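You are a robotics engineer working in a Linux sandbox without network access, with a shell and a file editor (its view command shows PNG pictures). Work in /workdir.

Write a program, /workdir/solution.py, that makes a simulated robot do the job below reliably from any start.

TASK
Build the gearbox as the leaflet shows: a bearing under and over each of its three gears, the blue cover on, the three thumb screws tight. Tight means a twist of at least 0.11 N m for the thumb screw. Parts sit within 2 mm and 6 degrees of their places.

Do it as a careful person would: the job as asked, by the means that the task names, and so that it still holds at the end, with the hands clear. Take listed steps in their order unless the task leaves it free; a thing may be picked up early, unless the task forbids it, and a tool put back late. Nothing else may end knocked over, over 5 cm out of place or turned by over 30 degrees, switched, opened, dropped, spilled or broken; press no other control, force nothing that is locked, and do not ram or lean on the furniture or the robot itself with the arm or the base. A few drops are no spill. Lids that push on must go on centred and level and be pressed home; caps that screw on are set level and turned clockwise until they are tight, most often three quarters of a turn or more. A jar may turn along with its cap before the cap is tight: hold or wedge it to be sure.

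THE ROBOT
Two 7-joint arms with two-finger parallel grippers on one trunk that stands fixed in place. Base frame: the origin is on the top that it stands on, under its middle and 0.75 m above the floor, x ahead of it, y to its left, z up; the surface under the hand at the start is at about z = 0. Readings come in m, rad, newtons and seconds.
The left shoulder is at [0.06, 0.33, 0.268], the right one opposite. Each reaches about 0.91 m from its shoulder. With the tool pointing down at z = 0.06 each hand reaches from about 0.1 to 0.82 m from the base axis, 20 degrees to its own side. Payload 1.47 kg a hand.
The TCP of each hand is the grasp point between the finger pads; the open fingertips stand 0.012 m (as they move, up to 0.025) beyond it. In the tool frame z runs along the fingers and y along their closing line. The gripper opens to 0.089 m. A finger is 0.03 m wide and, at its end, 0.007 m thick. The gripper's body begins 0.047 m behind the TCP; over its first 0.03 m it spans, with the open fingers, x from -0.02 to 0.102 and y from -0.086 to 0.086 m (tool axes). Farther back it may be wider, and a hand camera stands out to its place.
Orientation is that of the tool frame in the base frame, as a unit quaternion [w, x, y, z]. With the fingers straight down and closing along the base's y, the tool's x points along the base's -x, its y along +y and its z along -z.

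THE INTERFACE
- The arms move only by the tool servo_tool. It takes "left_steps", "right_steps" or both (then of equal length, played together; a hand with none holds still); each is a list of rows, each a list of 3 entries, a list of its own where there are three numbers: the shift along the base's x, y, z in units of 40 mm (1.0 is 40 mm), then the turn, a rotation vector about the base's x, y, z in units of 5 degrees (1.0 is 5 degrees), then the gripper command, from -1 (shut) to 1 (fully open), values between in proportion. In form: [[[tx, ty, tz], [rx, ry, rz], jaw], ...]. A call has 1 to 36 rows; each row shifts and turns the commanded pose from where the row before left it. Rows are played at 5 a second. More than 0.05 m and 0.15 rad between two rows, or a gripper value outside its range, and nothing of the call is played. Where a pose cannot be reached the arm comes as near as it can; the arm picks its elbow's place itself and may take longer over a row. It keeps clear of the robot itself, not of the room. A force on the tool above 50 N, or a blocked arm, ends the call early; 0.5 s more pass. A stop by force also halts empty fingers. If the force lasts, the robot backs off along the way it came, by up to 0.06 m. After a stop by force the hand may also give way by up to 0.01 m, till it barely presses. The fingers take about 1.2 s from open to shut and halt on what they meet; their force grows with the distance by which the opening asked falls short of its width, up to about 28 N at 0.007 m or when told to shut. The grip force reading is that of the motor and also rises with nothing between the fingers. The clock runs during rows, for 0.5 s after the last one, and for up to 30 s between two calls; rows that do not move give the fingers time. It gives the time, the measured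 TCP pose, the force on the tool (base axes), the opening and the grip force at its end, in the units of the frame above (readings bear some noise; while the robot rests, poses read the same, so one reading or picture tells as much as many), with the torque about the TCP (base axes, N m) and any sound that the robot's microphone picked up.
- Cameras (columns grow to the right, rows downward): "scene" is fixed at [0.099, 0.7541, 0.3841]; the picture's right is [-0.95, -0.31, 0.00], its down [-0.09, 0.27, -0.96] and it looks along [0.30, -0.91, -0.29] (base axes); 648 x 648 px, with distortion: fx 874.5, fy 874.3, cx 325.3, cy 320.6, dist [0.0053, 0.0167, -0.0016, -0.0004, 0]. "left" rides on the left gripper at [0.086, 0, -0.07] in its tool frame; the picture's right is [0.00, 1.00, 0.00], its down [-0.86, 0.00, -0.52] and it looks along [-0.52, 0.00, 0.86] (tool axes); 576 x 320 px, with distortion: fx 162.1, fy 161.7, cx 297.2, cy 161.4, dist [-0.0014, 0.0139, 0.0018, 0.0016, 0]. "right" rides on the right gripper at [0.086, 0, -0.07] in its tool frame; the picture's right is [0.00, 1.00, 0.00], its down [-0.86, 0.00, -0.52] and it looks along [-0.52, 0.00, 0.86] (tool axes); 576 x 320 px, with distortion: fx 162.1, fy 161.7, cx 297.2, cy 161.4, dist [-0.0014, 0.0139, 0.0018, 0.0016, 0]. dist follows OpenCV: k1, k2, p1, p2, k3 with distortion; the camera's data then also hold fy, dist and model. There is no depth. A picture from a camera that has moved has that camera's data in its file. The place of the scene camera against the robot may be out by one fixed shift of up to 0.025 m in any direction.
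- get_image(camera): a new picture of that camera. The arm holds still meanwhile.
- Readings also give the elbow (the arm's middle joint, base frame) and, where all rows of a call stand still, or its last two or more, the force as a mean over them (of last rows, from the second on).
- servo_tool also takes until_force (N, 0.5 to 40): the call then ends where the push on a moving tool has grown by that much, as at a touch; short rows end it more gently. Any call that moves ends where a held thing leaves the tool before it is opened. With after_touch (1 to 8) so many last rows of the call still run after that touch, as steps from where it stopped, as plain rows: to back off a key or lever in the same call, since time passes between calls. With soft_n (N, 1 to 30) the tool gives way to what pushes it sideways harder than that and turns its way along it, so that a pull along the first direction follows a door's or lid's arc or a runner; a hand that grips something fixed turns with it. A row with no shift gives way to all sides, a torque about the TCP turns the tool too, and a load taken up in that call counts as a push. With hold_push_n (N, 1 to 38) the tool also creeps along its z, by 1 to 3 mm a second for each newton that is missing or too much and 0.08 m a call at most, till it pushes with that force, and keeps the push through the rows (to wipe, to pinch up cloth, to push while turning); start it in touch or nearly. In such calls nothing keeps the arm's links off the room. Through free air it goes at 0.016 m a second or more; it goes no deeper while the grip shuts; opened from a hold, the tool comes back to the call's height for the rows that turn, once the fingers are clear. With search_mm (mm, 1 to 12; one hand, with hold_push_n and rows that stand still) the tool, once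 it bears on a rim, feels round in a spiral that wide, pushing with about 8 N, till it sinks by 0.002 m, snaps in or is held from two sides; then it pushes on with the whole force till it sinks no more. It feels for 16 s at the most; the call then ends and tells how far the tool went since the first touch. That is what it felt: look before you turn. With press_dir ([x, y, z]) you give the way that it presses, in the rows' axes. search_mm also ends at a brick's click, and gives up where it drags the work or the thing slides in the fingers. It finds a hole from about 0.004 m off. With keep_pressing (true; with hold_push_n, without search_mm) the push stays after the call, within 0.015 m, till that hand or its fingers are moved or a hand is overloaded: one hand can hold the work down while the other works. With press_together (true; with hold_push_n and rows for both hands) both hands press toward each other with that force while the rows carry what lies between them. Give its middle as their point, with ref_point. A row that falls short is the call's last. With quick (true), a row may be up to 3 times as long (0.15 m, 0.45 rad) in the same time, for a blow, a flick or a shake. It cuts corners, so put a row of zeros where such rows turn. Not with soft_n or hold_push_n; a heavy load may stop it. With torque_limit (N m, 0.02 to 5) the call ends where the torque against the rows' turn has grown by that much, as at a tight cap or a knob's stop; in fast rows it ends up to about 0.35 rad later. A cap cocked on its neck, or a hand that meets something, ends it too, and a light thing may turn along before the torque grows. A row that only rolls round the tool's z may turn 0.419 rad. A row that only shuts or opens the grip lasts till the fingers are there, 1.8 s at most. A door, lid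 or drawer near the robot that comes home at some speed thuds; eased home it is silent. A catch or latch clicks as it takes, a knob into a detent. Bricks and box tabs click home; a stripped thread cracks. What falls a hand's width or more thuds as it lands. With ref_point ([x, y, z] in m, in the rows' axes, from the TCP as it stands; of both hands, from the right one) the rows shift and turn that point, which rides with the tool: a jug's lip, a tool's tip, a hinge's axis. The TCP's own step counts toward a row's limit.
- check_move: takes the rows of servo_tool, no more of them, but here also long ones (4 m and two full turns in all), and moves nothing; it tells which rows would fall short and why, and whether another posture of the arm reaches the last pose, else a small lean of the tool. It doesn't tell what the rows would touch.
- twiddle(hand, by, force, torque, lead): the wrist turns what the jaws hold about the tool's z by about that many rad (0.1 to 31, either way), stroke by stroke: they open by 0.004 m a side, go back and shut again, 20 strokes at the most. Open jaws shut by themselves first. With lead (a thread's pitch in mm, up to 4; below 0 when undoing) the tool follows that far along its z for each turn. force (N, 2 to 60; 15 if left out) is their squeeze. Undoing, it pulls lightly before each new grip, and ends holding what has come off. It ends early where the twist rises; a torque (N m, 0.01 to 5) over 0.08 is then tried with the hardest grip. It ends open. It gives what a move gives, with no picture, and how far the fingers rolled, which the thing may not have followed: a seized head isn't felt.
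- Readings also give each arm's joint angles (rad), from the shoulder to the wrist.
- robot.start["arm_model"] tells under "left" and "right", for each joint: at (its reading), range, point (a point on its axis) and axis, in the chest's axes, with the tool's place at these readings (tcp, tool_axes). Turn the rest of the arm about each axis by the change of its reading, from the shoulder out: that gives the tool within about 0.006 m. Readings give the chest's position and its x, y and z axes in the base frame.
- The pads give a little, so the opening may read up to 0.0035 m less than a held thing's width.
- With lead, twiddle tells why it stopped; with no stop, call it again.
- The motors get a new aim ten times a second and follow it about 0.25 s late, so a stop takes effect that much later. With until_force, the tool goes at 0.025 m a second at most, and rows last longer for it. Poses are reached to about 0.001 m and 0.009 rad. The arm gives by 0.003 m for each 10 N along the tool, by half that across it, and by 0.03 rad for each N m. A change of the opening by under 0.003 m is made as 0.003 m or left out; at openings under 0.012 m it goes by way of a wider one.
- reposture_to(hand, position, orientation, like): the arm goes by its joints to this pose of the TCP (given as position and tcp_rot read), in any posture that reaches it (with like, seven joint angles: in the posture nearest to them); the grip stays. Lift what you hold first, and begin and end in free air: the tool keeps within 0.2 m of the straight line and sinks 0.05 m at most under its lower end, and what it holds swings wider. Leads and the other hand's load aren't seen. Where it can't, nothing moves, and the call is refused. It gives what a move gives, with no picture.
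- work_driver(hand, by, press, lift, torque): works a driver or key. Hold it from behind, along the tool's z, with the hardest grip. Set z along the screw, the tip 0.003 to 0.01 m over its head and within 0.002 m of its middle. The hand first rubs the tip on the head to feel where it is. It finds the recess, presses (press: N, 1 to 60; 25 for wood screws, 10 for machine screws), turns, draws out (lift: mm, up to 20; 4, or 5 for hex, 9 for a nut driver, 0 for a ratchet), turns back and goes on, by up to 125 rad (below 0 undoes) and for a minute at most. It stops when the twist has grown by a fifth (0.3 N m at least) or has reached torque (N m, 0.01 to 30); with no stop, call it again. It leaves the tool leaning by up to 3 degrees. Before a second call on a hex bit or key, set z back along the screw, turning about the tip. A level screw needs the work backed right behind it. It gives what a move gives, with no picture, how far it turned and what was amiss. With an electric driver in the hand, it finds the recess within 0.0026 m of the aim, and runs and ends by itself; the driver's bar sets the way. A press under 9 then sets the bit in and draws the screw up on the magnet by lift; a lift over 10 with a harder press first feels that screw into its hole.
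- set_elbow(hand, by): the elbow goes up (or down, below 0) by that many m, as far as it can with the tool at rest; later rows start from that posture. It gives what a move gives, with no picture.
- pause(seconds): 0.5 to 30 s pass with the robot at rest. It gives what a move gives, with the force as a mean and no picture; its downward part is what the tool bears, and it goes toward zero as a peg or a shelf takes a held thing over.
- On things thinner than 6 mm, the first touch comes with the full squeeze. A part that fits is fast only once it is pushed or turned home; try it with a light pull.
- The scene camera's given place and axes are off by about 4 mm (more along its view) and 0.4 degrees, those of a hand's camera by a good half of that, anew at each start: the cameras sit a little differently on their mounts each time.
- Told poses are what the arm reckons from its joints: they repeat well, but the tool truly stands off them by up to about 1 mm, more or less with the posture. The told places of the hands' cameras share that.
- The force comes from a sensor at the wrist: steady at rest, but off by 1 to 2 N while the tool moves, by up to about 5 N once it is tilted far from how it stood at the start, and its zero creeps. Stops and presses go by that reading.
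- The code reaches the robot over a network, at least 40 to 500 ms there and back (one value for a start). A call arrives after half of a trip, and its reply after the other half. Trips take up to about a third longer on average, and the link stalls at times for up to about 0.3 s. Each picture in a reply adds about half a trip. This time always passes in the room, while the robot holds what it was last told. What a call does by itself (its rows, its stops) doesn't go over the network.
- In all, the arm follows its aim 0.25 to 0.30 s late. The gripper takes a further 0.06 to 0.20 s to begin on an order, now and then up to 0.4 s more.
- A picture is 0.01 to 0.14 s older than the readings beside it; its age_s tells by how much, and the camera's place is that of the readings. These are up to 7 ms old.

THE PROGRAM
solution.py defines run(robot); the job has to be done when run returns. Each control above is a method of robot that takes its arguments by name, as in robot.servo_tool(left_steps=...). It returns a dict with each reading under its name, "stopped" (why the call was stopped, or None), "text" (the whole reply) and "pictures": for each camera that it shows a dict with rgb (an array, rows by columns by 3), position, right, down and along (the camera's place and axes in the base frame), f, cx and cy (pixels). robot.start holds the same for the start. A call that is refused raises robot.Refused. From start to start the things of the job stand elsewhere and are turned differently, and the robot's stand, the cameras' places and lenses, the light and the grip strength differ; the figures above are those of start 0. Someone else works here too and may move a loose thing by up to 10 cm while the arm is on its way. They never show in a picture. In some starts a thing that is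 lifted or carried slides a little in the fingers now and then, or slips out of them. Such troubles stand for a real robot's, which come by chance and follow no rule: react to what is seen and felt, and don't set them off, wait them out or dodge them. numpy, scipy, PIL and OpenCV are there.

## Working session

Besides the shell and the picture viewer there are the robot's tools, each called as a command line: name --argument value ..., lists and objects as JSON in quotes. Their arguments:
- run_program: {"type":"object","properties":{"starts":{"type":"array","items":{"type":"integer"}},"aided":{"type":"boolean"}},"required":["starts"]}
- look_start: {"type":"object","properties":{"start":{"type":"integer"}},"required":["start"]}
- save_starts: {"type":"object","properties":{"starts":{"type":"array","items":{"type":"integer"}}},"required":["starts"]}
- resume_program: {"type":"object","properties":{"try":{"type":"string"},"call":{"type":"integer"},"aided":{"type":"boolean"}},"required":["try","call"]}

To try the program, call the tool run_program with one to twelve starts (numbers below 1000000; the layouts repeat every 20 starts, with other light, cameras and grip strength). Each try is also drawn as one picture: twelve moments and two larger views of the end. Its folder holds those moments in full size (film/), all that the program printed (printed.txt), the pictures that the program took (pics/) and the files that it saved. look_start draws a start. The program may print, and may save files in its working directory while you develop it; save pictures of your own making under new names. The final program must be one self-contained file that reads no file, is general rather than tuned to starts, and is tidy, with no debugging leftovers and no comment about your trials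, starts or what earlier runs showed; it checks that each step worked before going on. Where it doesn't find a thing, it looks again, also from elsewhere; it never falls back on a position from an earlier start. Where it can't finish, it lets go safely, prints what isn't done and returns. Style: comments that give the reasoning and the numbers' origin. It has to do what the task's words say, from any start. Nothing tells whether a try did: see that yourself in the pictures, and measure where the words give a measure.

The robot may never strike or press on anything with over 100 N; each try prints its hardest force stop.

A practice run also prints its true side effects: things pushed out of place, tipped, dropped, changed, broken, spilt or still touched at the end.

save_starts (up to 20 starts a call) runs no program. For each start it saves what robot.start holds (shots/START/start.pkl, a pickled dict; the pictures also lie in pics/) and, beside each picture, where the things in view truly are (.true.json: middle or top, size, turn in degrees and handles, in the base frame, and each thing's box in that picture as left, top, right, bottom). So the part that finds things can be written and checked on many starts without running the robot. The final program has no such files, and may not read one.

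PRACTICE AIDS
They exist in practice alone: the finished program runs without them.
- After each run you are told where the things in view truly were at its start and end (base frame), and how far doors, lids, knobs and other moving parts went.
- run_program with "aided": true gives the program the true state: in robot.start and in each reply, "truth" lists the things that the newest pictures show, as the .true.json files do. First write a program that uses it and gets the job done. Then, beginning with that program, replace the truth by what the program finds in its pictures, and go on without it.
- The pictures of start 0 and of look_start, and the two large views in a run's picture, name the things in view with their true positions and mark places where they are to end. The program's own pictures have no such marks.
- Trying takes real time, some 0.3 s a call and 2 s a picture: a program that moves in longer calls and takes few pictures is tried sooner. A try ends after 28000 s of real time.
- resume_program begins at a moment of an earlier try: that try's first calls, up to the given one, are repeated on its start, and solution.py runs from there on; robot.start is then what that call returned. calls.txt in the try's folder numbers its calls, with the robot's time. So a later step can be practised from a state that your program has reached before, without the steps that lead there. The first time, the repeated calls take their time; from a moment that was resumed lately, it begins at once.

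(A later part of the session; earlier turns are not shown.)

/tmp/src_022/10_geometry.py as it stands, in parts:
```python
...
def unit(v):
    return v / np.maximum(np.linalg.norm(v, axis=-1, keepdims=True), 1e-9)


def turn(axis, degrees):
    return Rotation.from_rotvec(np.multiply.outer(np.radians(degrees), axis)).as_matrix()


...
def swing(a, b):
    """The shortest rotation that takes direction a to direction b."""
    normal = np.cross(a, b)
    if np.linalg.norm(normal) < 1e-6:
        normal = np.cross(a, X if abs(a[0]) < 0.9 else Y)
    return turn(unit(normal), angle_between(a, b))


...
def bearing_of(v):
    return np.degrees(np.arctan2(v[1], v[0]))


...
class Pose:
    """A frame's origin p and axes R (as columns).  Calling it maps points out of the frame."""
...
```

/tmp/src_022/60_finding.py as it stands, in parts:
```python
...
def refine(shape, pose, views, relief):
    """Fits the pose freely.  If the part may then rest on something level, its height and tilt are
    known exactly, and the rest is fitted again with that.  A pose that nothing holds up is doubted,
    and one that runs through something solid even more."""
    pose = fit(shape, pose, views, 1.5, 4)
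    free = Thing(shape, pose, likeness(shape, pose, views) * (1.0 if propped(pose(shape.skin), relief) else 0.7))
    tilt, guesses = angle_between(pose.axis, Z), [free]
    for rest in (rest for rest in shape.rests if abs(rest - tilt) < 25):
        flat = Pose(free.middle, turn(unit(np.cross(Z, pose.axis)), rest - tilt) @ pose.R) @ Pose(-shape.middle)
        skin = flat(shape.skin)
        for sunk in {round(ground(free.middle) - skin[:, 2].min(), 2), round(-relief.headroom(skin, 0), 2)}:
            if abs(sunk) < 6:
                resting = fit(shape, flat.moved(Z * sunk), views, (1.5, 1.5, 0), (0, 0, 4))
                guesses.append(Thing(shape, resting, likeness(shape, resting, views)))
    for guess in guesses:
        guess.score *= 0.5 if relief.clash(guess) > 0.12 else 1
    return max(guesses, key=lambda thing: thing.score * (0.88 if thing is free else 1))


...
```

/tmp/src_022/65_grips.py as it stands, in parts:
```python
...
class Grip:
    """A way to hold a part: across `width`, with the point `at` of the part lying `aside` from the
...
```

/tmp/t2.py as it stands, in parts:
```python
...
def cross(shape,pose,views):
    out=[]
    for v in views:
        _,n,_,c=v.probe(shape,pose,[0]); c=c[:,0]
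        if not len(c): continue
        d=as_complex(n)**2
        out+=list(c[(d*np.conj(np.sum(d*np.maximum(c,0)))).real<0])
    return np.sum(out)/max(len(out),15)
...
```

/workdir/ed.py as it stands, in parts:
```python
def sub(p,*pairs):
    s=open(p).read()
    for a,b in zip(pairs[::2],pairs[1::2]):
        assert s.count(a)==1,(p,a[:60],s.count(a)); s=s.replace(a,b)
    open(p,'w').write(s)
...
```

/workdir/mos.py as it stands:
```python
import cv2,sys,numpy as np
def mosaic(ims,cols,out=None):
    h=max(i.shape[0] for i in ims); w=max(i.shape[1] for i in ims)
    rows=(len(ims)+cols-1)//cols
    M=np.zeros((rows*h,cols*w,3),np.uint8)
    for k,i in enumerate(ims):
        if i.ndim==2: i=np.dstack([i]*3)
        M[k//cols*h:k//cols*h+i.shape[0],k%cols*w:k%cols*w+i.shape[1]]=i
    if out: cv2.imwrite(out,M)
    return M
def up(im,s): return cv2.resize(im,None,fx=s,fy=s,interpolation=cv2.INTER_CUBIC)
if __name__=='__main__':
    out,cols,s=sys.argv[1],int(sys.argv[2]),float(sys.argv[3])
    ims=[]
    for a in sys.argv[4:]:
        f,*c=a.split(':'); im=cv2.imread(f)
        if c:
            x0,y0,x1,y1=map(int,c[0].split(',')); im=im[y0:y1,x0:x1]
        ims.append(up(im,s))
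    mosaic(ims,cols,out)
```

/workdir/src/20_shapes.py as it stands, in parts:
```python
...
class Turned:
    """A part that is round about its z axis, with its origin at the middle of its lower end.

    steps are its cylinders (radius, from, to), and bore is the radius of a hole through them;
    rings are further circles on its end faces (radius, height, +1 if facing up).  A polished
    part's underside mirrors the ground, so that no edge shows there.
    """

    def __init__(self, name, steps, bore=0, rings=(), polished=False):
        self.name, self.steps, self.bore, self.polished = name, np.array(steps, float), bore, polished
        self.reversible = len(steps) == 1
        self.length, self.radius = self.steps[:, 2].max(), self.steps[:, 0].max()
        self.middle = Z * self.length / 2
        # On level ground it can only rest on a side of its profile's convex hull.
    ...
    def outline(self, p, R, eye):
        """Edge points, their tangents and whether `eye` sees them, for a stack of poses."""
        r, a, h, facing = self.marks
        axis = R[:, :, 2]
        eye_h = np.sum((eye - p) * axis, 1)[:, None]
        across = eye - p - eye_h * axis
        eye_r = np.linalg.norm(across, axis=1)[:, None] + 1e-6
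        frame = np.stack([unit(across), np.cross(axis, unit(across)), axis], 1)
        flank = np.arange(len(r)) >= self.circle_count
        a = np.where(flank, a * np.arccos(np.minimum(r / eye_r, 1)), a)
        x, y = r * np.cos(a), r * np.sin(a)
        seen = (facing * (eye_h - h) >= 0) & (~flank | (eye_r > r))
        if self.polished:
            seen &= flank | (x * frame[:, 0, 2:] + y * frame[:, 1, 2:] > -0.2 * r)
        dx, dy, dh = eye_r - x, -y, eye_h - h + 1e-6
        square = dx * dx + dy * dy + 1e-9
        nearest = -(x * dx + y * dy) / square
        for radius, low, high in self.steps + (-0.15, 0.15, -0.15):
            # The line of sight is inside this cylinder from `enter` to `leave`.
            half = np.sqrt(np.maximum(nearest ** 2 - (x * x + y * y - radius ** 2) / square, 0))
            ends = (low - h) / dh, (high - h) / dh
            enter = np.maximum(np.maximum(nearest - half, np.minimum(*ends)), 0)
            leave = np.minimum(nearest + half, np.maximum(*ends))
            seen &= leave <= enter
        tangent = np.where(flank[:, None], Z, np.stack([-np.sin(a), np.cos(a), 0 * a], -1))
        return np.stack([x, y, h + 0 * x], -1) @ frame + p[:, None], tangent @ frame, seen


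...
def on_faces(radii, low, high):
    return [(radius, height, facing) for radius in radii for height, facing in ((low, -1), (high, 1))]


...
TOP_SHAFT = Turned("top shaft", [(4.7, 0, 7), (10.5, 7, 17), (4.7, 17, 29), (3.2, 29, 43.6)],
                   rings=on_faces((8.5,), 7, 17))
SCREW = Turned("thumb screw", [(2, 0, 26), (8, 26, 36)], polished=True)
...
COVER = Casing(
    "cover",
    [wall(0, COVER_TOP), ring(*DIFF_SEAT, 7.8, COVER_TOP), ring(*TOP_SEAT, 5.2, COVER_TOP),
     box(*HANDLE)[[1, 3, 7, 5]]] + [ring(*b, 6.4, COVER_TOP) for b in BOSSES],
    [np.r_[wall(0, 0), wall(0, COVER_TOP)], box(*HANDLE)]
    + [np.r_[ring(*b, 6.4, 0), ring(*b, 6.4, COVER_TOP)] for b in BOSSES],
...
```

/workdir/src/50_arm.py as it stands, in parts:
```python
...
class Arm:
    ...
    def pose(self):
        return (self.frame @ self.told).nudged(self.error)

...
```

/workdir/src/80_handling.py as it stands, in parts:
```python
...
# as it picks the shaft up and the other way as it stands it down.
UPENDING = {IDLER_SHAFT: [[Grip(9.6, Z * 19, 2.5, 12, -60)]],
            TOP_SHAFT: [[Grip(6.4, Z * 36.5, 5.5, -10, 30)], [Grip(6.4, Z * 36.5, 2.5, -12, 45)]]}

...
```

```bash
cd /workdir && cat src/90_job*; cat wrap.py dev.py; ls exp; cat exp/parts.py exp/drop2.py
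```

```text
# -------------------------------------------------------------------------------- the job

class Step:
    """A part, its place in the lower half, and how to put it there.

    The part is let go `drop` above its place, or at worst `slack` higher; it first meets its seat
    `engaged` higher.  `spins` are the ways round that the hand may stand.
    """

    def __init__(self, what, shape, place, grips, engaged, slack=2.5, drop=0.0, spins=(90, -90), in_pocket=False):
        self.what, self.shape, self.place, self.release = what, shape, Pose(place), Pose(place + Z * drop)
        self.engaged, self.slack, self.spins, self.in_pocket = engaged, slack, spins, in_pocket
        self.families = [[grip] for grip in grips]

    def rests_on(self, other):
        in_line = np.allclose(self.place.p[:2], other.place.p[:2]) or COVER in (self.shape, other.shape)
        return in_line and ALL_STEPS.index(other) < ALL_STEPS.index(self)


def by_top(width, top, depth, aside=0.0):
    return [Grip(width, Z * top, depth, aside)]


GEARS, UPPER = FLOOR + 7, FLOOR + 17   # bearings are 7 mm high, gears 10 mm
SCREW_LOOSE, SCREW_HOME = 26.0, 21.5   # a screw's tip on the thread's start, and screwed home
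PITCH, TIGHT = 0.7, 0.11               # an M4 thread; the twist in N m that the task asks for
# A lying screw is taken by the head with a corner of the pads, and the hand then swings by 90 degrees.
SCREW_GRIPS = [Grip(16, Z * 31, 4, -10 * np.sign(pitch), pitch) for pitch in (-70, -60, -45, -30, 30, 45, 60, 70)]
# The pads need 4 mm of a bearing, so they land on the pocket's rim 1 mm before it is home.
IN_POCKET = dict(engaged=3, slack=1.8, drop=1, in_pocket=True)
STEPS = [
    Step("the top shaft's lower bearing", SMALL_BEARING, (*TOP_SEAT, FLOOR), by_top(19, 7, 4, -6), spins=(-90,), **IN_POCKET),
    Step("the idler's lower bearing", SMALL_BEARING, (*IDLER_SEAT, FLOOR), by_top(19, 7, 4), **IN_POCKET),
    Step("the differential's lower bearing", LARGE_BEARING, (*DIFF_SEAT, FLOOR), by_top(24, 7, 4), **IN_POCKET),
    Step("the idler shaft", IDLER_SHAFT, (*IDLER_SEAT, FLOOR), by_top(9.6, 24, 12), 7),
    Step("the differential gear", DIFF_GEAR, (*DIFF_SEAT, FLOOR), by_top(14.6, 33, 13), 7),
    Step("the top shaft", TOP_SHAFT, (*TOP_SEAT, FLOOR), by_top(9.6, 29, 9.5), 7),
    Step("the idler gear", IDLER_GEAR, (*IDLER_SEAT, GEARS), by_top(27, 10, 5.5), 17),
    Step("the idler's upper bearing", SMALL_BEARING, (*IDLER_SEAT, UPPER), by_top(19, 7, 5), 7),
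    Step("the top shaft's upper bearing", SMALL_BEARING, (*TOP_SEAT, UPPER), by_top(19, 7, 5), 27),
    Step("the differential's upper bearing", LARGE_BEARING, (*DIFF_SEAT, UPPER), by_top(24, 7, 5), 16),
    Step("the cover", COVER, (0, 0, WALL_RIM), sum(any_grips(COVER), []), 20, slack=1.5, spins=(0,)),
]
# With 9 mm of it in the cover's hole, a screw is guided well enough to drop onto its thread.
SCREW_STEPS = [Step("thumb screw %d" % number, SCREW, (*boss, SCREW_LOOSE), SCREW_GRIPS, 9, slack=4,
                    drop=WALL_RIM + COVER_TOP - 9 - SCREW_LOOSE, spins=range(0, 360, 15))
               for number, boss in enumerate(BOSSES, 1)]
ALL_STEPS = STEPS + SCREW_STEPS
# Scores between those of a part in its seat and those of the empty seat.
SHOWS = {SMALL_BEARING: 0.56, LARGE_BEARING: 0.56, IDLER_SHAFT: 0.35, IDLER_GEAR: 0.35, DIFF_GEAR: 0.6,
         TOP_SHAFT: 0.45, COVER: 0.5, SCREW: 0.42}


def follow_housing(bench, view, carried=()):
    """The lower half has about 1 mm of play between its pegs, so it is measured anew each time."""
    if any(step.shape is COVER for step in bench.done):
        shape, height, hiding = COVER, WALL_RIM, [thing for thing in bench.built if thing.shape is SCREW]
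    else:
        shape, height, hiding = LOWER_HALF, 0, bench.built
    views = without([view], blocks_of([*hiding, *carried]))
    seen = fit(shape, bench.housing.pose.moved(Z * height), views, (0.6, 0.6, 0), (0, 0, 0.6))
    trace("housing", seen.p, bearing_of(seen.R[:, 0]), agreement(shape, seen, views), view.registered)
    if agreement(shape, seen, views) > 0.3:
        bench.housing.pose = seen.moved(-Z * height)


def seatings(bench, step, grip, relief):
    """The hand's poses, with their costs, in which it can bring a part to its seat."""
    for spin in step.spins:
        tool = grip.tool(bench.housing.pose @ step.release, spin)
        room = hand_room(tool, grip.opening(2.5), relief) if step.shape is SCREW else 2
        if room:
            yield 4 - 2 * room + (angle_between(tool.axis, -Z) / 40) ** 2, tool


def put_in(bench, step, plan):
    """Carries the load to its seat, lowers it onto that and lets go."""
    arm, shape = plan.arm, step.shape
    if not arm.travel(plan.place.moved(Z * (step.engaged + 16)), bench.relief()):
        raise Setback("the hand did not get to the housing")
    view = arm.look()
    measure_load(arm, view)
    follow_housing(bench, view, [Thing(shape, arm.pose @ arm.load.pose)])
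    seat = bench.housing.pose @ step.release
    if shape is not COVER:  # a round part need only be upright
        held = plan.place @ arm.load.pose
        seat = Pose(seat.p, swing(held.axis, Z) @ held.R)
    goal = seat @ arm.load.pose.inverse()
    if angle_between(goal.axis, plan.place.axis) > 12:
        raise Setback("the %s has turned in the fingers" % shape.name)
    top = seat(shape.skin)[:, 2].max()
    try:
        home = (probe_home if shape is SCREW else feel_home)(arm, goal, step.engaged, step.slack)
    except Setback:  # it has left the pads, and they may have closed on a shaft: that has to stay
        let_go(arm, top + step.engaged)
        raise
    if not home:
        arm.shift(goal.p + Z * (step.engaged + 10) - arm.pose.p, 3.0)
        raise Setback("%s does not go in" % step.what)
    let_go(arm, top + step.slack)


def pressed_home(bench, step):
    """A bearing that is cocked looks much like one that is home.  The fingertips press on both
    sides of its bore, which levels it, and feel how high it stands."""
    arm, top = bench.busy, bench.housing.pose(step.place(Z * step.shape.length))
    opening = max(NARROW, 2 * step.shape.bore + 3)
    tool = min((Pose(top + Z * fingertip(opening), upright_hand(yaw)) for yaw in (90, -90)),
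               key=lambda tool: strain(arm, tool) + abs(arm.polar(tool)[6] - arm.polar(arm.pose)[6]) / 30)
    if not arm.reach(tool.moved(Z * 22), bench.relief(), opening):
        raise Setback("the hand did not get to %s" % step.what)
    if not step.in_pocket:  # the fingers go down on both sides of a shaft
        arm.look()
        arm.settle(tool.moved(Z * 22), 0.5)
    if not arm.feel_down(17, pace=2.5):
        arm.feel_down(8)
    arm.press_down(8)
    gap = arm.pose.p[2] - tool.p[2]
    trace("pressed", gap, arm.reply[arm.side + "_force"])
    arm.shift(Z * 25)
    return abs(gap) < 1.2


def seen_in_place(bench, step):
    """Whether pictures show the part in its seat, within the task's limits and a little for the measuring."""
    place, views = bench.housing.pose @ step.place, []
    for count, height in ((2, 95.0), (3, 80.0)):
        views += behind(bench.close_views(place(step.shape.middle), count, height), bench.things())
        seen = fit(step.shape, place, views, 0.5, 1)
        off = np.linalg.norm(seen(step.shape.middle) - place(step.shape.middle))
        trace("seated", step.shape.name, seen(step.shape.middle) - place(step.shape.middle), agreement(step.shape, seen, views))
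        if off < 2.5 and angle_between(seen.axis, Z) < 8 and agreement(step.shape, seen, views) > SHOWS[step.shape]:
            return True
    return False


def check_open_seats(bench):
    """A part that has gone astray may have fallen right in."""
    for step in ALL_STEPS:
        middle = bench.housing.pose(step.place(step.shape.middle))
        there = [thing for thing in bench.loose if thing.shape is step.shape and np.linalg.norm(thing.middle - middle) < 8]
        ready = step not in bench.done and all(other in bench.done for other in ALL_STEPS if step.rests_on(other))
        if ready and (there or step.shape in bench.missing()):
            bench.loose = [thing for thing in bench.loose if thing not in there]
            if seen_in_place(bench, step) and (step.shape not in (SMALL_BEARING, LARGE_BEARING) or pressed_home(bench, step)):
                bench.done.append(step)
            else:
                bench.loose += there


def check_built_parts(bench):
    """Takes back the uppermost steps if their parts have been knocked out of place; gives whether all is well."""
    count = len(bench.done)
    for step in reversed(ALL_STEPS):
        if step in bench.done and not any(other.rests_on(step) for other in bench.done) and not seen_in_place(bench, step):
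            print("Out of place again:", step.what)
            bench.done.remove(step)
            bench.lost_at = bench.housing.pose(step.place.p)
    return len(bench.done) == count


def recover(bench, step):
    """Finds out how things stand after a mishap.  Stray parts come first, since they may hide built ones."""
    if bench.busy.load:
        lay_aside(bench, bench.busy)
    check_open_seats(bench)
    if step not in bench.done:
        bench.look_for(step.shape)
    bench.upset = not check_built_parts(bench)


def advance(bench, step):
    """Brings a step's part one move nearer to its place."""
    thing = bench.find(step.shape)
    trace("found", step.what, thing.middle, thing.pose.axis, thing.score)
    if step.shape in UPENDING and thing.tilt > 35:
        stand_up(bench, thing)
        return
    relief = bench.relief(thing)
    placings = functools.lru_cache(None)(lambda grip: list(seatings(bench, step, grip, relief)))
    plan = plan_or_prepare(bench, thing, step.families, placings)
    if plan:
        take(bench, thing, plan)
        put_in(bench, step, plan)
        # The touch tells that a part went all the way in; pictures tell that it has stayed there.
        if step.in_pocket and not pressed_home(bench, step) or not seen_in_place(bench, step):
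            raise Setback("%s has not stayed in its place" % step.what)
        bench.done.append(step)


def assemble(bench):
    """Always works on the leaflet's first step that is not done."""
    tries = dict.fromkeys(ALL_STEPS, 0)
    while len(bench.done) < len(ALL_STEPS):
        step = next(step for step in ALL_STEPS if step not in bench.done)
        tries[step] += 1
        if tries[step] > 25:
            raise Stuck("%s could not be put in" % step.what)
        try:
            (recover if bench.upset else advance)(bench, step)
        except Setback as setback:
            print("Trying again:", setback)
            trace("SETBACK", setback, bench.busy.pose.p)
            bench.upset, bench.lost_at = True, bench.busy.pose.p


# The pads reach 6 mm down a head that is home, and over the whole of one that is still loose.
HEAD_GRIP = Grip(16, Z * (SCREW_HOME + SCREW.length), 6)


def on_head(bench, arm, step):
    """The hand's pose on a screw, with the wrist in the middle of its range."""
    axis = bench.housing.pose(step.place.p * (1, 1, 0))
    return Pose(HEAD_GRIP.tool(Pose(axis)).p, upright_hand(arm.azimuth(axis) + 200))


def go_over_head(bench, arm, step, opening):
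    if not arm.reach(on_head(bench, arm, step).moved(Z * 18), bench.relief(), opening):
        raise Setback("the hand did not get to %s" % step.what)
    follow_housing(bench, arm.look())
    arm.settle(on_head(bench, arm, step).moved(Z * 13), 0.4)


def straddle(bench, arm, step):
    go_over_head(bench, arm, step, HEAD_GRIP.opening(4.5))
    if arm.feel_down(13, pace=1.5):
        raise Setback("the fingers met something beside %s" % step.what)
    arm.settle(on_head(bench, arm, step), 0.4)


def try_twist(arm):
    """Turns the head clockwise with the hardest grip, and gives the twist that it held.

    The pads slip at little more than the twist asked for, and get their best hold as they ride
    over a corner of the knurl, every 22 degrees.  The highest reading may be noise, so the
    second highest counts.
    """
    zero, twists = arm.twist, [0.0]
    arm.set_opening(0)
    for count in range(1, 31):
        arm.play([Pose(arm.pose.p, turn(Z, -3) @ arm.pose.R)])
        twists = sorted(twists + [arm.twist - zero])
        if twists[-2] > TIGHT + 0.025 or (count > 2 and twists[-1] < 0.035):
            break
    trace("twist", zero, count, np.array(twists[-6:]), arm.opening, arm.reply[arm.side + "_grip_force"], arm.reply[arm.side + "_force"])
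    arm.set_opening(HEAD_GRIP.opening(4.5))
    return twists[-2]


def head_gap(bench, arm, step):
    """By how much a screw stands higher than home, felt with the shut fingertips."""
    go_over_head(bench, arm, step, HEAD_GRIP.opening(4.5))
    arm.set_opening(0)
    arm.feel_down(12, 2.5)
    gap = arm.pose.p[2] - fingertip(0) - HEAD_GRIP.at[2]
    trace("gap", gap, arm.reply[arm.side + "_force"])
    arm.shift(Z * 12)
    return gap


def tighten(bench, step):
    arm = bench.use(min(bench.arms, key=lambda arm: strain(arm, on_head(bench, arm, step)) + (arm is not bench.busy)))
    for _ in range(8):
        try:
            straddle(bench, arm, step)
            if try_twist(arm) < TIGHT + 0.005:
                arm.read(arm.robot.twiddle(hand=arm.side, by=31.0, torque=TIGHT, lead=PITCH))
            elif head_gap(bench, arm, step) < 1.5:
                return
            else:  # it has jammed on the way down: back off by a turn
                straddle(bench, arm, step)
                arm.read(arm.robot.twiddle(hand=arm.side, by=-6.3, force=28, lead=-PITCH))
        except Setback as setback:
            print("Trying again:", setback)
            trace("SETBACK", setback, bench.busy.pose.p)
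    raise Stuck("%s does not come tight" % step.what)


def clear_hands(bench):
    """Puts down whatever is still held, and takes the hand away from the board."""
    arm = bench.busy
    try:
        if arm.load:
            lay_aside(bench, arm)
    except (Setback, Stuck):
        if arm.load:
            arm.feel_down(arm.pose.p[2], 2.5, 3.0)
    arm.load = None
    arm.set_opening(max(arm.opening + 5, NARROW))
    arm.go_aloft(arm.parking(), bench.relief())


def run(robot):
    bench, tight = Bench(robot), []
    try:
        bench.prepare()
        assemble(bench)
        for step in SCREW_STEPS:
            tighten(bench, step)
            tight.append(step)
        print("The gearbox is built, and its three screws are tight.")
    except (Stuck, robot.Refused) as trouble:
        print("Giving up:", trouble)
        print("Not in place:", ", ".join(step.what for step in ALL_STEPS if step not in bench.done) or "nothing")
        print("Not tight:", ", ".join(step.what for step in SCREW_STEPS if step not in tight))
    clear_hands(bench)

# ======================= development wrapper (not part of the final program)
import pickle as _pk, time as _tm, traceback as _tb
np.set_printoptions(suppress=True, precision=2, linewidth=220)
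LOG = dict(views=[], notes=[], calls=[])
class _Robot:
    def __init__(s, r): s._r = r; s.start = r.start; s.Refused = r.Refused; s.n = 0; s.t = 0; s.wall = {}; s.base = 0
    def __getattr__(s, name):
        f = getattr(s._r, name)
        def call(**kw):
            t0 = _tm.time(); out = f(**kw); s.n += 1
            s.wall[name] = s.wall.get(name, 0) + _tm.time() - t0
            s.t = out.get('time', s.t)
            if 'truth' in out and name == 'get_image': LOG.setdefault('truth', {})[s.n + s.base] = out['truth']
            if name != 'get_image': LOG['calls'].append(dict(n=s.n + s.base, name=name, kw=kw, text=out['text'] if name == 'check_move' else None, out={k: v for k, v in out.items() if k not in ('pictures', 'truth', 'text')}))
            ex = [l for l in out['text'].split('\n') if not l.startswith(('left', 'right', 'chest', 'time', 'head pan', 'stops so far') + tuple(SEEN))] if name not in ('get_image', 'check_move') else []
            ex = [l.replace("the force on the tool changed by as much as was asked; the commanded pose now lies on the row's line, as far along as the tool got", 'TOUCH') for l in ex]
            SEEN.update(l for l in ex if l.startswith('hardest'))
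            if ex and ex != ['x'] and not (len(ex) == 1 and 'TOUCH' in ex[0]): print('   #%d %s:' % (s.n + s.base, name), ' | '.join(ex)[:500], file=TR, flush=True)
            return out
        return call
SEEN = set()
TR = open('trace.txt', 'w')
def say(*a): print('#%d t%.0f' % (ROBOT.n + ROBOT.base, ROBOT.t), *a, file=TR, flush=True)
_snap = Arm.snap
_last = []
def _flush():
    for v in _last:
        LOG['views'].append(dict(call=v.call, side=v.side, opening=v.opening, p=v.pose.p, R=v.pose.R, p0=v.before.p, R0=v.before.R, mp=v.mount.p, mR=v.mount.R, reg=v.registered, tag=getattr(v, 'tag', ''),
                focal=v.focal, centre=v.centre, lens=v.lens, free=cv2.imencode('.png', (v.free * 255).astype(np.uint8))[1].tobytes()))
    _last.clear()
def _logged_snap(arm):
    _flush()
    v = _snap(arm); v.call = ROBOT.n + ROBOT.base; v.side = arm.side; v.opening = arm.opening; v.before = v.pose; v.mount = arm.mount
    _last.append(v); return v
Arm.snap = _logged_snap
def dump():
    _flush(); _pk.dump(LOG, open('log.pkl', 'wb'))
def wrapped(main):
    def run(robot):
        global ROBOT
        ROBOT = _Robot(robot); t0 = _tm.time()
        try: main(ROBOT)
        except Exception as e: _tb.print_exc(file=TR); TR.flush(); print('EXC', repr(e)[:150])
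        finally:
            dump(); print('calls', ROBOT.n, 'sim', ROBOT.t, 'wall %.0f' % (_tm.time() - t0), 'cpu %.0f' % _tm.process_time(), {k: round(v) for k, v in ROBOT.wall.items()})
    return run
def _f(x): return round(float(x), 2) if isinstance(x, (float, np.floating)) else '%s/%.0f' % (np.degrees(x[0][:2]).round(), x[1]) if isinstance(x, tuple) and len(x) == 2 and isinstance(x[0], np.ndarray) else x
def trace(*a): say(*map(_f, a))
_SH = {s.name: s for s in KIT + [LOWER_HALF]}
ALL = STEPS + SCREW_STEPS
def _P(p): return (p.p, p.R)
def _T(t): return t and (t.shape.name, _P(t.pose), t.score)
def _U(t): return t and Thing(_SH[t[0]], Pose(*t[1]), t[2])
def checkpoint(b, k):
    LOG['notes'].append(dict(k=k, call=ROBOT.n + getattr(ROBOT, 'base', 0), busy=b.busy.side, housing=_T(b.housing), loose=[_T(t) for t in b.loose], done=[ALL.index(s) for s in b.done], unfound=b.unfound,
        arms=[dict(frame=_P(a.frame), mount=_P(a.mount), foot=a.foot, error=a.error, height_error=a.height_error, asked=a.asked, load=_T(a.load), reply={k: v for k, v in a.reply.items() if k not in ('pictures', 'truth', 'arm_model')}) for a in b.arms]))
    say('=== checkpoint', k); dump()
def restore(robot, run, k):
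    c = [n for n in _pk.load(open('/workdir/runs/%s/log.pkl' % run, 'rb'))['notes'] if n['k'] == k][-1]
    robot.start = _pk.load(open('/workdir/shots/0/start.pkl', 'rb')); robot.base = c['call']
    b = Bench(robot); b.housing = _U(c['housing']); b.loose = [_U(t) for t in c['loose']]; b.done = [ALL[i] for i in c.get('done', range(len(c.get('built', []))))]
    for a, d in zip(b.arms, c['arms']):
        a.frame, a.mount, a.error, a.asked, a.load = Pose(*d["frame"]), Pose(*d["mount"]), d['error'], d['asked'], _U(d['load']); a.read(d['reply']); a.height_error = d.get('height_error', 0.0)
        if a.side == c['busy']: b.busy = a
    return b
import glob,pickle,json,time
import os
if os.path.exists("/workdir/view/a.png"): os.remove("/workdir/view/a.png")
for _f in sorted(glob.glob('/workdir/src/*.py')): exec(compile(open(_f).read(),_f,'exec'))
from mos import mosaic, up
np.set_printoptions(suppress=True,precision=2,linewidth=200)
def show(ims,cols,out='view/a.png'): mosaic([np.ascontiguousarray(i[...,::-1]) if i.ndim==3 else i for i in ims],cols,out)
def overlay(v,items,centre=None,half=38,s=4,gamma=0.8):
    c=v.project(centre if centre is not None else items[0][1](items[0][0].middle)); c0=np.round(c).astype(int)
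    im=up(cv2.getRectSubPix(v.rgb,(2*half+1,2*half+1),(float(c0[0]),float(c0[1]))),s)
    im=(255*(im/255.)**gamma).astype(np.uint8)
    for sh,pose in items:
        _,uv,_n,seen=v.outline(sh,pose.p[None],pose.R[None]); seen&=sample(v.free,uv)>0.99
        for q in uv[seen]:
            x,y=((q-c0+half+0.5)*s-0.5); cv2.circle(im,(int(round(x)),int(round(y))),1,(255,0,255),-1)
    return im
def oldviews(run,board=(350,-75,0)):
    out=[]
    for l in pickle.load(open(f'runs/{run}/log.pkl','rb')):
        if l['cam']=='scene': continue
        v=View(l['pic'],Pose(board).inverse()@told_camera(l['pic'])); v.free[185:]=0; v.register(False); v.tag=l['tag']; out.append(v)
    return out
def truth(s):
    T={}
    for c in ['scene','left','right']:
        for t in json.load(open(f'shots/{s%20}/pics/000_{c}.true.json'))['things']: T[(t['name'],tuple(t['centre']))]=t
    return list(T.values())
def board_of(s):
    c=[t for t in truth(s) if t['name']=='lower gearbox half'][0]['centre']; return np.array([c[0],c[1]-0.006,0])*1e3
def logged(run,tag=None,calls=None):
    out=[]; D=pickle.load(open(f'runs/{run}/log.pkl','rb'))['views']
    F=sorted([f for f in glob.glob(f"runs/{run}/pics/*.png") if '/000_' not in f],key=lambda f:int(os.path.basename(f).split('_')[0]))[-len(D):]
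    assert len(F)==len(D),(len(F),len(D))
    for d,f in zip(D,F):
        if tag and d['tag']!=tag: continue
        if calls is not None and d['call'] not in calls: continue
        v=View(dict(rgb=cv2.imread(f)[...,::-1].copy(),f=d['focal'][0],fy=d['focal'][1],cx=d['centre'][0],cy=d['centre'][1],dist=d['lens']),Pose(d['p'],d['R']))
        v.free=(cv2.imdecode(np.frombuffer(d['free'],np.uint8),0)/255).astype(np.float32)
        v.registered,v.call,v.side,v.opening,v.tag=d['reg'],d['call'],d['side'],d['opening'],d['tag']; v.before=Pose(d['p0'],d['R0']); v.mount=Pose(d['mp'],d['mR'])
        out.append(v)
    return out
def trace(*a): print(*[round(float(x),2) if isinstance(x,(float,np.floating)) else '%s/%.0f'%(np.degrees(x[0][:2]).round(),x[1]) if isinstance(x,tuple) and len(x)==2 and isinstance(x[0],np.ndarray) else x for x in a])
class FakeRobot:
    def __init__(s,start): s.start=pickle.load(open(f'/workdir/shots/{start%20}/start.pkl','rb'))
    def check_move(s,**k): return dict(text='')
_SH={s.name:s for s in KIT+[LOWER_HALF]}
ALL=STEPS+SCREW_STEPS
def _U(t): return t and Thing(_SH[t[0]],Pose(*t[1]),t[2])
def bench_at(run,k):
    c=[n for n in pickle.load(open('/workdir/runs/%s/log.pkl'%run,'rb'))['notes'] if n['k']==k][-1]
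    b=Bench(FakeRobot(int(run.split('start')[1]))); b.housing=_U(c['housing']); b.loose=[_U(t) for t in c['loose']]; b.done=[ALL[i] for i in c.get('done',range(len(c.get('built',[]))))]
    for a,d in zip(b.arms,c['arms']):
        a.frame,a.mount,a.error,a.asked,a.load=Pose(*d['frame']),Pose(*d['mount']),d['error'],d['asked'],_U(d['load']); a.read(d['reply']); a.height_error=d.get('height_error',0.0)
        if a.side==c['busy']: b.busy=a
    b.park=lambda arm:None
    for a in b.arms:
        a.angles=a.joints.unwound(a.angles)
        if a is not b.busy:
            for p in a.sweep(a.pose,a.parking()): a.angles=a.joints.toward(a.angles,a.frame.inverse()@p)
            a.told=a.frame.inverse()@a.parking(); a.error=np.zeros(6)
    return b
both.py
coll.py
drop.py
drop2.py
ik.py
loose.py
parts.py
survey.py
twid.py
import os as _os
TIGHTEN = None
_advance, _tighten, _prepare, _run = advance, tighten, Bench.prepare, run
_seen_k = set()
def advance(b, step):
    if step not in _seen_k: checkpoint(b, ALL.index(step)); _seen_k.add(step)
    _advance(b, step)
def tighten(b, step):
    checkpoint(b, 3 + ALL.index(step))
    if TIGHTEN is None or ALL.index(step) in TIGHTEN: _tighten(b, step)
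def prepare(b):
    trace(_os.getcwd())
    _prepare(b)
    trace('MISSING', [s.name for s in b.missing()])
Bench.prepare = prepare
run = wrapped(_run)
import zlib as _z
_rng = np.random.default_rng(_z.crc32(_os.getcwd().encode()))
TO_DROP = [IDLER_SHAFT, TOP_SHAFT, COVER, DIFF_GEAR]
_play, _take = Arm.play, take
_armed = [False]
def take(b, thing, plan):
    _take(b, thing, plan); _armed[0] = thing.shape in TO_DROP
    if _armed[0]: TO_DROP.remove(thing.shape)
def play(arm, poses, opening=None, **kw):
    if _armed[0] and arm.load and not kw and len(poses) > 4:
        _armed[0] = False
        i = _rng.integers(1, min(len(poses), 7))
        rows = arm.rows(poses[:i + 2], 0)
        for r in rows[i - 1:]: r[2] = float(np.clip(2 * (arm.gripped + 6) / FULLY_OPEN - 1, -1, 1))
        arm.read(arm.robot.servo_tool(**{arm.side + "_steps": rows}))
        trace('INJECT', arm.load.shape.name, poses[i].p, i, len(poses))
        return _play(arm, [arm.pose] * 5, 0)
    return _play(arm, poses, opening, **kw)
Arm.play = play
TIGHTEN = set()
SCREW_STEPS.clear(); del ALL_STEPS[11:]
```

```bash
cd /workdir && cat ed.py && cat /tmp/t5.py | head -60; for s in 118 119 110 113; do echo == $s; grep -n "idler shaft" runs/023_start$s/trace.txt | cut -c1-220 | head -30; done
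```

```text
def sub(p,*pairs):
    s=open(p).read()
    for a,b in zip(pairs[::2],pairs[1::2]):
        assert s.count(a)==1,(p,a[:60],s.count(a)); s=s.replace(a,b)
    open(p,'w').write(s)
def between(p,a,b):
    s=open(p).read(); i=s.index(a); return s[i:s.index(b,i)] if b else s[i:]
exec(open("/workdir/dev.py").read())
def test(run,k,shape,calls,near,drop=None):
    b=bench_at(run,k)
    c=[t for t in b.loose if t.shape is shape]; b.loose.remove(min(c,key=lambda t:np.linalg.norm(t.middle[:2]-drop)) if drop else c[0])
    V=logged(run,calls=range(calls[0],calls[1]+1)); t0=time.time()
    print(run,calls,[(t.middle,t.pose.axis,round(t.score,2)) for t in recognise(V,[shape],b.things(),[],np.array(near))],'%.0fs'%(time.time()-t0))
    return b,V
test('021_start11',7,SMALL_BEARING,(522,541),(0,-10,96),(-25,-175))
test('021_start11',7,SMALL_BEARING,(696,711),(87,3,61),(-25,-175))
test('021_start11',7,SMALL_BEARING,(737,752),(0,-10,96),(-25,-175))
test('021_start14',7,SMALL_BEARING,(509,528),(0,-10,96),(-25,-175))
b,V=test('021_start13',9,LARGE_BEARING,(648,663),(-48,137,96))
for calls in ((666,672),(689,695),(710,716),(795,801)):
    V=among(logged('021_start13',calls=range(calls[0],calls[1]+1)),b.things())
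    t=locate(LARGE_BEARING,np.array([-85,130,22.]),ANY_TURN,V,b.relief(),14); print(t.middle,t.pose.axis,t.score,b.relief().clash(t))
== 118
11:      idler shaft [-181.11  -74.1    11.85] [ 0. -0.  1.] 0.59 
56:#611 t870 examined idler shaft [-181.13  -73.72   11.85] [ 0. -0.  1.] 0.49 True moved 0.38 [605, 608, 611]
57:#611 t870 found the idler shaft [-181.13  -73.72   11.85] [ 0. -0.  1.] 0.49
58:#618 t880 plan idler shaft right 0.13 0 pick [0. 0.]/-90 place [0. 0.]/-90 19.6 9.6 [ 0.   0.  12.8]
59:#620 t883 take idler shaft [-0.01 -0.01  0.  ] 0.61 0.49 True
61:#628 t897 INJECT idler shaft [-180.71  -73.89  102.67] 2 17
62:#629 t899 SETBACK the idler shaft slipped out of the fingers [-181.21  -73.89  103.26]
63:#635 t906 seated idler shaft [ 0.11 -0.21 -0.04] 0.11
64:#644 t917 seated idler shaft [-0.06 -0.28 -0.14] 0.09
66:      idler shaft [-194.17  -51.62    4.7 ] [-0.56  0.83  0.  ] 0.52
67:#680 t989 examined idler shaft [-195.36  -52.44    4.7 ] [-0.53  0.85  0.  ] 0.67 True moved 1.44 [674, 677, 680]
71:#711 t1028 examined idler shaft [-195.29  -52.46    4.7 ] [-0.51  0.86  0.  ] 0.65 True moved 0.07 [705, 708, 711]
72:#711 t1028 found the idler shaft [-195.29  -52.46    4.7 ] [-0.51  0.86  0.  ] 0.65
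73:#725 t1050 plan idler shaft left 7.02 0 pick [26. 15.]/121 place [-52.  30.]/60 14.6 9.6 [12.   0.  22.3]
74:#727 t1053 take idler shaft [-0.15 -0.21  0.  ] 0.64 0.65 True
76:#746 t1087 examined idler shaft [-95.51 -55.2   40.87] [ 0.04 -0.03  1.  ] 0.66 True moved 1.06 [740, 743, 746]
77:#746 t1087 found the idler shaft [-95.51 -55.2   40.87] [ 0.04 -0.03  1.  ] 0.66
78:#752 t1096 plan idler shaft left 0.09 0 pick [2. 3.]/72 place [0. 0.]/90 19.6 9.6 [ 0.   0.  12.8]
79:#754 t1099 take idler shaft [0.25 0.1  0.  ] 0.71 0.66 True
81:#765 t1116 load idler shaft 9.6 [0.12 0.13] [-0.12 -0.4   0.45] True
85:#775 t1132 seated idler shaft [-0.06 -0.46 -0.46] 0.61
100:#858 t1274 seated idler shaft [-0.17 -0.3  -0.53] 0.73
128:#992 t1488 seated idler shaft [ 0.16 -0.3  -0.47] 0.52
== 119
11:      idler shaft [-134.13   70.03   27.85] [-0.  0.  1.] 0.63 
57:#334 t435 examined idler shaft [-133.94   69.91   27.85] [0. 0. 1.] 0.62 True moved 0.23 [328, 331, 334]
58:#334 t435 found the idler shaft [-133.94   69.91   27.85] [0. 0. 1.] 0.62
59:#339 t440 plan idler shaft left 0.03 0 pick [0. 0.]/75 place [0. 0.]/90 19.6 9.6 [ 0.   0.  12.8]
60:#341 t442 take idler shaft [-0.29 -0.51  0.  ] 0.58 0.62 True
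62:#346 t451 INJECT idler shaft [-29.47   2.08 113.59] 6 13
63:#347 t453 SETBACK the idler shaft slipped out of the fingers [  0.04 -11.29 116.36]
64:#353 t458 seated idler shaft [ 0.23 -0.18 -0.09] 0.06
65:#362 t467 seated idler shaft [ 0.22 -0.17 -0.09] 0.03
67:      idler shaft [-62.87  20.95  27.85] [ 0. -0.  1.] 0.66
71:#407 t514 examined idler shaft [-62.62  20.9   27.85] [-0. -0.  1.] 0.58 True moved 0.26 [401, 404, 407]
72:#407 t514 found the idler shaft [-62.62  20.9   27.85] [-0. -0.  1.] 0.58
73:#413 t520 plan idler shaft left 0.03 0 pick [0. 0.]/90 place [0. 0.]/90 19.6 9.6 [ 0.   0.  12.8]
74:#415 t522 take idler shaft [ 0.19 -0.59  0.  ] 0.63 0.58 True
76:#424 t535 load idler shaft 9.7 [0.02 0.05] [ 0.13  1.14 -0.62] True
80:#438 t553 seated idler shaft [-0.23  0.01 -0.31] 0.58
93:#506 t638 seated idler shaft [-0.22 -0.01 -0.43] 0.5
119:#635 t787 seated idler shaft [-0.14 -0.33 -0.19] 0.74
== 110
10:      idler shaft [ 19.35 199.93  27.85] [ 0.  0. -1.] 0.68 
57:#327 t424 examined idler shaft [ 19.14 200.19  27.85] [-0.  0. -1.] 0.64 True moved 0.33 [321, 324, 327]
58:#327 t424 found the idler shaft [ 19.14 200.19  27.85] [-0.  0. -1.] 0.64
59:#332 t429 plan idler shaft left 0.04 0 pick [0. 0.]/105 place [0. 0.]/90 19.6 9.6 [ 0.   0.  12.8]
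60:#334 t431 take idler shaft [ 0.08 -0.26  0.  ] 0.63 0.64 True
62:#342 t444 INJECT idler shaft [ 23.53 172.65 104.16] 3 15
63:#343 t446 SETBACK the idler shaft slipped out of the fingers [ 25.17 143.48 105.56]
64:#349 t452 seated idler shaft [ 0.15 -0.3  -0.03] 0.1
65:#358 t462 seated idler shaft [-0.08 -0.18 -0.18] 0.05
67:      idler shaft [ 17.94 200.6   27.85] [-0. -0. -1.] 0.64
71:#407 t514 examined idler shaft [ 17.8  200.42  27.85] [-0.  0. -1.] 0.68 True moved 0.24 [401, 404, 407]
72:#407 t514 found the idler shaft [ 17.8  200.42  27.85] [-0.  0. -1.] 0.68
73:#411 t518 plan idler shaft left 0.04 0 pick [0. 0.]/105 place [0. 0.]/90 19.6 9.6 [ 0.   0.  12.8]
74:#413 t520 take idler shaft [ 0.22 -0.04  0.  ] 0.63 0.68 True
76:#419 t531 load idler shaft 9.5 [0.08 0.13] [ 0.09  1.1  -0.38] True
84:#436 t569 seated idler shaft [ 0.29 -0.89 -0.47] 0.52
97:#512 t670 seated idler shaft [ 0.53 -0.69 -0.41] 0.53
== 113
11:      idler shaft [-133.01   84.17   27.85] [-0. -0. -1.] 0.66 
55:#331 t409 examined idler shaft [-132.88   84.31   27.85] [-0.  0. -1.] 0.61 True moved 0.19 [325, 328, 331]
56:#331 t409 found the idler shaft [-132.88   84.31   27.85] [-0.  0. -1.] 0.61
57:#339 t418 plan idler shaft left 0.06 0 pick [0. 0.]/75 place [0. 0.]/90 19.6 9.6 [ 0.   0.  12.8]
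58:#341 t421 take idler shaft [-0.23 -0.93  0.  ] 0.6 0.61 True
60:#349 t433 INJECT idler shaft [-109.97   62.31  105.88] 3 13
61:#350 t435 SETBACK the idler shaft slipped out of the fingers [-84.99  42.55 108.56]
62:#356 t440 seated idler shaft [ 0.22 -0.18 -0.13] 0.09
63:#365 t448 seated idler shaft [ 0.25 -0.13  0.1 ] 0.04
65:      idler shaft [ -87.84 -111.44   27.45] [-0.33 -0.55 -0.76] 0.52
66:#396 t484 examined idler shaft [ -88.64 -111.15   27.79] [-0.41 -0.56 -0.72] -0.4 False moved 0.92 [386, 389, 396]
68:      idler shaft [-133.38  100.     20.7 ] [-0. -1.  0.] 0.52
69:#405 t500 examined idler shaft [-133.93  100.29   20.7 ] [-0.02 -1.   -0.  ] 0.58 True moved 0.62 [399, 402, 405]
73:#436 t534 examined idler shaft [-133.77  100.38   20.65] [0.05 1.   0.  ] 0.6 True moved 0.19 [430, 433, 436]
74:#436 t534 found the idler shaft [-133.77  100.38   20.65] [0.05 1.   0.  ] 0.6
75:#443 t542 plan idler shaft left 32.39 0 pick [ 30. -15.]/91 place [-52.  30.]/60 19.6 9.6 [12.   0.  22.3]
76:#445 t543 take idler shaft [1.07 0.05 0.  ] 0.57 0.6 True
78:#469 t579 examined idler shaft [-94.53  55.91  40.89] [ 0.01 -0.06  1.  ] 0.62 True moved 2.17 [463, 466, 469]
79:#469 t579 found the idler shaft [-94.53  55.91  40.89] [ 0.01 -0.06  1.  ] 0.62
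80:#476 t594 plan idler shaft left 0.57 0 pick [3. 0.]/83 place [0. 0.]/90 19.6 9.6 [ 0.   0.  12.8]
81:#478 t596 take idler shaft [0.   0.02 0.  ] 0.6 0.62 True
83:#498 t625 examined idler shaft [-39.9   98.6   27.85] [ 0. -0.  1.] 0.51 True moved 1.47 [492, 495, 498]
84:#498 t625 found the idler shaft [-39.9   98.6   27.85] [ 0. -0.  1.] 0.51
85:#505 t633 plan idler shaft left 0.03 0 pick [0. 0.]/90 place [0. 0.]/90 19.6 9.6 [ 0.   0.  12.8]
86:#507 t635 take idler shaft [-0.26 -0.58  0.  ] 0.58 0.51 True
88:#514 t646 load idler shaft 9.5 [0.05 0.09] [-0.04 -1.92 -0.09] True
92:#529 t664 seated idler shaft [-0.    0.04 -0.21] 0.55
105:#602 t751 seated idler shaft [ 0.34  0.32 -0.24] 0.43
132:#734 t916 seated idler shaft [ 0.1   0.17 -0.35] 0.75
```

```bash
cd /workdir && cp -r src /tmp/src_023 && cat > /tmp/e1.py <<'EOF'
import sys; sys.path.insert(0,'/workdir')
from ed import sub
sub('src/20_shapes.py',
'''    rings are further circles on its end faces (radius, height, +1 if facing up).  A polished
    part's underside mirrors the ground, so that no edge shows there.''',
'''    rings are further circles on its end faces (radius, height, +1 if facing up).  The underside
    of a polished shaft or head mirrors the ground, so that no edge shows there.''',
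'''            seen &= flank | (x * frame''', '''            seen &= flank | (r > 9) | (x * frame''',
'''                   rings=on_faces((8.5,), 7, 17))''', '''                   rings=on_faces((8.5,), 7, 17), polished=True)''')
sub('src/60_finding.py',
'''        flat = Pose(free.middle, turn(unit(np.cross(Z, pose.axis)), rest - tilt) @ pose.R) @ Pose(-shape.middle)
''','''        R = swing(pose.axis, Z) @ pose.R if shape is COVER else turn(Z, bearing_of(pose.axis)) @ turn(Y, rest)
        flat = Pose(free.middle, R) @ Pose(-shape.middle)
''')
sub('src/80_handling.py','Grip(9.6, Z * 19, 2.5, 12, -60)','Grip(9.6, Z * 19, 2.2, 12, -60)','Grip(6.4, Z * 36.5, 2.5, -12, 45)','Grip(6.4, Z * 36.5, 2.5, -12.5, 45)')
EOF
python3 /tmp/e1.py; cat runs/023_start118/trace.txt | sed -n 1,54p | cut -c1-200; tail -40 runs/023_start110/trace.txt | cut -c1-200
```

```text
#0 t0 /workdir/runs/023_start118
#22 t43 calibration [-3.12  1.22  0.33  0.   -0.    0.    0.1   0.13  0.   -0.  ] 0.13
#27 t55 touch right -0.44 [0.6, -0.6, 3.9]
#96 t139 calibration [-3.07  0.81 -0.34 -0.   -0.   -0.   -2.33  0.38  0.   -0.  ] 0.2
#102 t152 touch left -0.04 [0.1, 1.8, 4.9]
#146 t195 stock None 14 [37, 146] 
      cover [  61.86 -166.9    33.5 ] [ 0. -0.  1.] 0.81 
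      differential gear [-154.12    3.45   20.7 ] [-0.36 -0.01  0.93] 0.78 
      top shaft [ 65.8  -39.97  37.8 ] [-0. -0.  1.] 0.71 
      thumb screw [ 34.9  267.23  16.34] [ 0.24  0.85 -0.47] 0.69 
      idler shaft [-181.11  -74.1    11.85] [ 0. -0.  1.] 0.59 
      thumb screw [ 57.81 122.93  23.93] [ 0.19  0.98 -0.  ] 0.54 
      thumb screw [-34.17 155.28  24.  ] [-1.   -0.02  0.  ] 0.5
#160 t243 examined thumb screw [-34.08 155.43  24.  ] [-1.   -0.02  0.  ] 0.53 True moved 0.18 [154, 157, 160]
#160 t243 MISSING ['idler gear']
#160 t243 === checkpoint 0
#252 t343 stock None 1 [168, 252]
#346 t476 stock None 1 [263, 346]
#466 t629 stock None 1 [357, 445]
#475 t671 examined small bearing [ -24.8  -124.93   27.5 ] [0. 0. 1.] 0.77 True moved 0.21 [469, 472, 475]
#475 t671 found the top shaft's lower bearing [ -24.8  -124.93   27.5 ] [0. 0. 1.] 0.77
#481 t680 plan small bearing right 0.04 0 pick [0. 0.]/-90 place [0. 0.]/-90 29.0 19 [-6.    0.   20.96]
#483 t683 take small bearing [-0.14  0.04  0.  ] 0.67 0.77 True
#486 t688 gripped 18.9 [ 0.34 -0.15  0.5 ] [0.4, 0.3, 0.9]
#489 t693 load small bearing 18.9 [0.61 0.65] [-0.1  -0.78  0.61] True
#489 t693 housing [0.15 0.03 0.  ] 0.08 0.76 True
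#495 t702   feel start [-0.3   0.61  6.1 ] [0.2, 0.3, 0.6] 18.9
#496 t705   feel down [-0.4   0.51 -0.5 ] [-0.1, 0.4, 0.9] 18.9
#503 t716 pressed -0.37 [-1.3, -3.0, 10.8]
#510 t724 seated small bearing [0.23 0.19 0.16] 0.82
#510 t724 === checkpoint 1
#519 t738 examined small bearing [ -84.85 -124.8    27.5 ] [0. 0. 1.] 0.78 True moved 0.42 [513, 516, 519]
#519 t738 found the idler's lower bearing [ -84.85 -124.8    27.5 ] [0. 0. 1.] 0.78
#524 t743 plan small bearing right 0.01 0 pick [0. 0.]/-90 place [0. 0.]/-90 29.0 19 [ 0.    0.   20.96]
#526 t746 take small bearing [-0.39  0.61  0.  ] 0.63 0.78 True
#531 t754 gripped 18.9 [ 0.23 -0.21  0.7 ] [0.1, 0.2, 0.4]
#534 t760 load small bearing 18.9 [0.41 0.44] [-0.05  1.05  0.8 ] True
#534 t760 housing [0.33 0.12 0.  ] 0.19 0.79 True
#542 t771   feel start [ 0.3  -0.81  5.3 ] [0.2, 0.1, 0.2] 18.9
#543 t773   feel down [ 0.2  -0.51 -0.7 ] [0.1, 0.2, 0.4] 18.9
#550 t784 pressed -0.47 [-1.2, -2.7, 10.5]
#557 t792 seated small bearing [ 0.28 -0.44  0.06] 0.82
#557 t792 === checkpoint 2
#566 t805 examined large bearing [-84.74 130.32  27.5 ] [0. 0. 1.] 0.76 True moved 0.42 [560, 563, 566]
#566 t805 found the differential's lower bearing [-84.74 130.32  27.5 ] [0. 0. 1.] 0.76
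#571 t810 plan large bearing right 0.0 0 pick [0. 0.]/-75 place [0. 0.]/-90 34.0 24 [ 0.    0.   20.88]
#573 t813 take large bearing [-0.22 -0.17  0.  ] 0.72 0.76 True
#576 t818 gripped 23.0 [-0.29 -0.14  0.38] [0.3, 0.3, 0.5]
#579 t824 load large bearing 23.0 [0.45 0.45] [ 0.08  0.1  -0.86] True
#579 t824 housing [0.31 0.12 0.  ] 0.17 0.74 True
#587 t835   feel start [0.08 0.23 5.4 ] [0.4, 0.1, 0.4] 23.0
#588 t837   feel down [-0.02  0.23 -0.4 ] [0.3, 0.4, 1.3] 23.0
#595 t848 pressed -0.6 [-0.1, -1.3, 7.7]
#602 t856 seated large bearing [ 0.02 -0.08 -0.22] 0.81
#460 t599 found the differential gear [-178.94  185.28   16.35] [-0.  0.  1.] 0.93
#465 t605 plan differential gear right 0.01 0 pick [0. 0.]/-60 place [0. 0.]/-90 24.6 14.6 [ 0.    0.   11.93]
#467 t608 take differential gear [-0.13 -0.01  0.  ] 0.89 0.93 True
#470 t613 gripped 14.3 [ 0.23 -0.28  1.22] [-0.8, 0.0, 0.0]
#472 t617 INJECT differential gear [-99.25 136.85 123.32] 6 18
#473 t619 SETBACK the differential gear slipped out of the fingers [-75.74 117.2  127.16]
#479 t625 seated differential gear [ 0.94 -0.58 -0.78] 0.26
#488 t635 seated differential gear [ 1.   -0.6  -0.78] 0.25
#506 t654 stock [-75.74 117.2  127.16] 1 [491, 506] 
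      differential gear [-127.71  158.18   32.35] [0. 0. 1.] 0.91
#512 t670 seated idler shaft [ 0.53 -0.69 -0.41] 0.53
#518 t675 seated large bearing [-0.48 -1.09 -0.26] 0.77
#524 t680 seated small bearing [-0.16 -1.13 -0.14] 0.8
#537 t694 examined differential gear [-127.61  158.16   32.35] [ 0. -0.  1.] 0.91 True moved 0.11 [531, 534, 537]
#537 t694 found the differential gear [-127.61  158.16   32.35] [ 0. -0.  1.] 0.91
#543 t700 plan differential gear right 0.04 0 pick [0. 0.]/-60 place [0. 0.]/-90 24.6 14.6 [ 0.    0.   11.93]
#545 t703 take differential gear [-0.21  0.23  0.  ] 0.86 0.91 True
#551 t711 gripped 14.3 [-0.06  0.08 -0.18] [-0.5, 0.3, 0.2]
#554 t716 load differential gear 14.3 [0.69 0.72] [-0.01  0.24  1.14] True
#554 t716 housing [-0.13 -0.48  0.  ] 0.51 0.79 True
#560 t724   feel start [-0.4  -0.26  9.5 ] [-1.2, 0.4, -0.5] 14.3
#561 t727   feel down [-0.3   0.34  0.3 ] [-0.7, 0.2, 0.7] 14.3
#569 t736 seated differential gear [-0.03  0.18 -0.13] 0.89
#569 t736 === checkpoint 5
#578 t747 examined top shaft [-22.89 287.03  21.8 ] [ 0. -0.  1.] 0.69 True moved 0.28 [572, 575, 578]
#578 t747 found the top shaft [-22.89 287.03  21.8 ] [ 0. -0.  1.] 0.69
#583 t752 plan top shaft right 0.75 0 pick [0. 0.]/-60 place [0. 0.]/-89 19.6 9.6 [ 0.   0.  15.3]
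#585 t754 take top shaft [-0.27  0.07  0.  ] 0.72 0.69 True
#588 t760 gripped 9.2 [ 0.07  0.23 -0.54] [-0.9, 0.5, 1.3]
#590 t764 INJECT top shaft [-22.92 286.86 109.77] 2 21
#591 t766 SETBACK the top shaft slipped out of the fingers [-22.82 287.16 109.06]
#597 t773 seated top shaft [-0.53 -0.95  0.46] 0.08
#606 t784 seated top shaft [-0.53 -0.94  0.05] 0.1
#624 t802 stock [-22.82 287.16 109.06] 1 [609, 624] 
      top shaft [-48.56 269.76  13.69] [-0.8  -0.53  0.28] 0.42
#633 t831 examined top shaft [-47.74 266.75  13.16] [-0.82 -0.52  0.25] -0.31 False moved 3.16 [627, 630, 633]
#633 t831 stock [-22.82 287.16 109.06] 1 [609, 624]
#728 t945 stock None 1 [644, 728]
#824 t1063 stock None 1 [741, 824]
#942 t1187 stock None 1 [835, 921]
```

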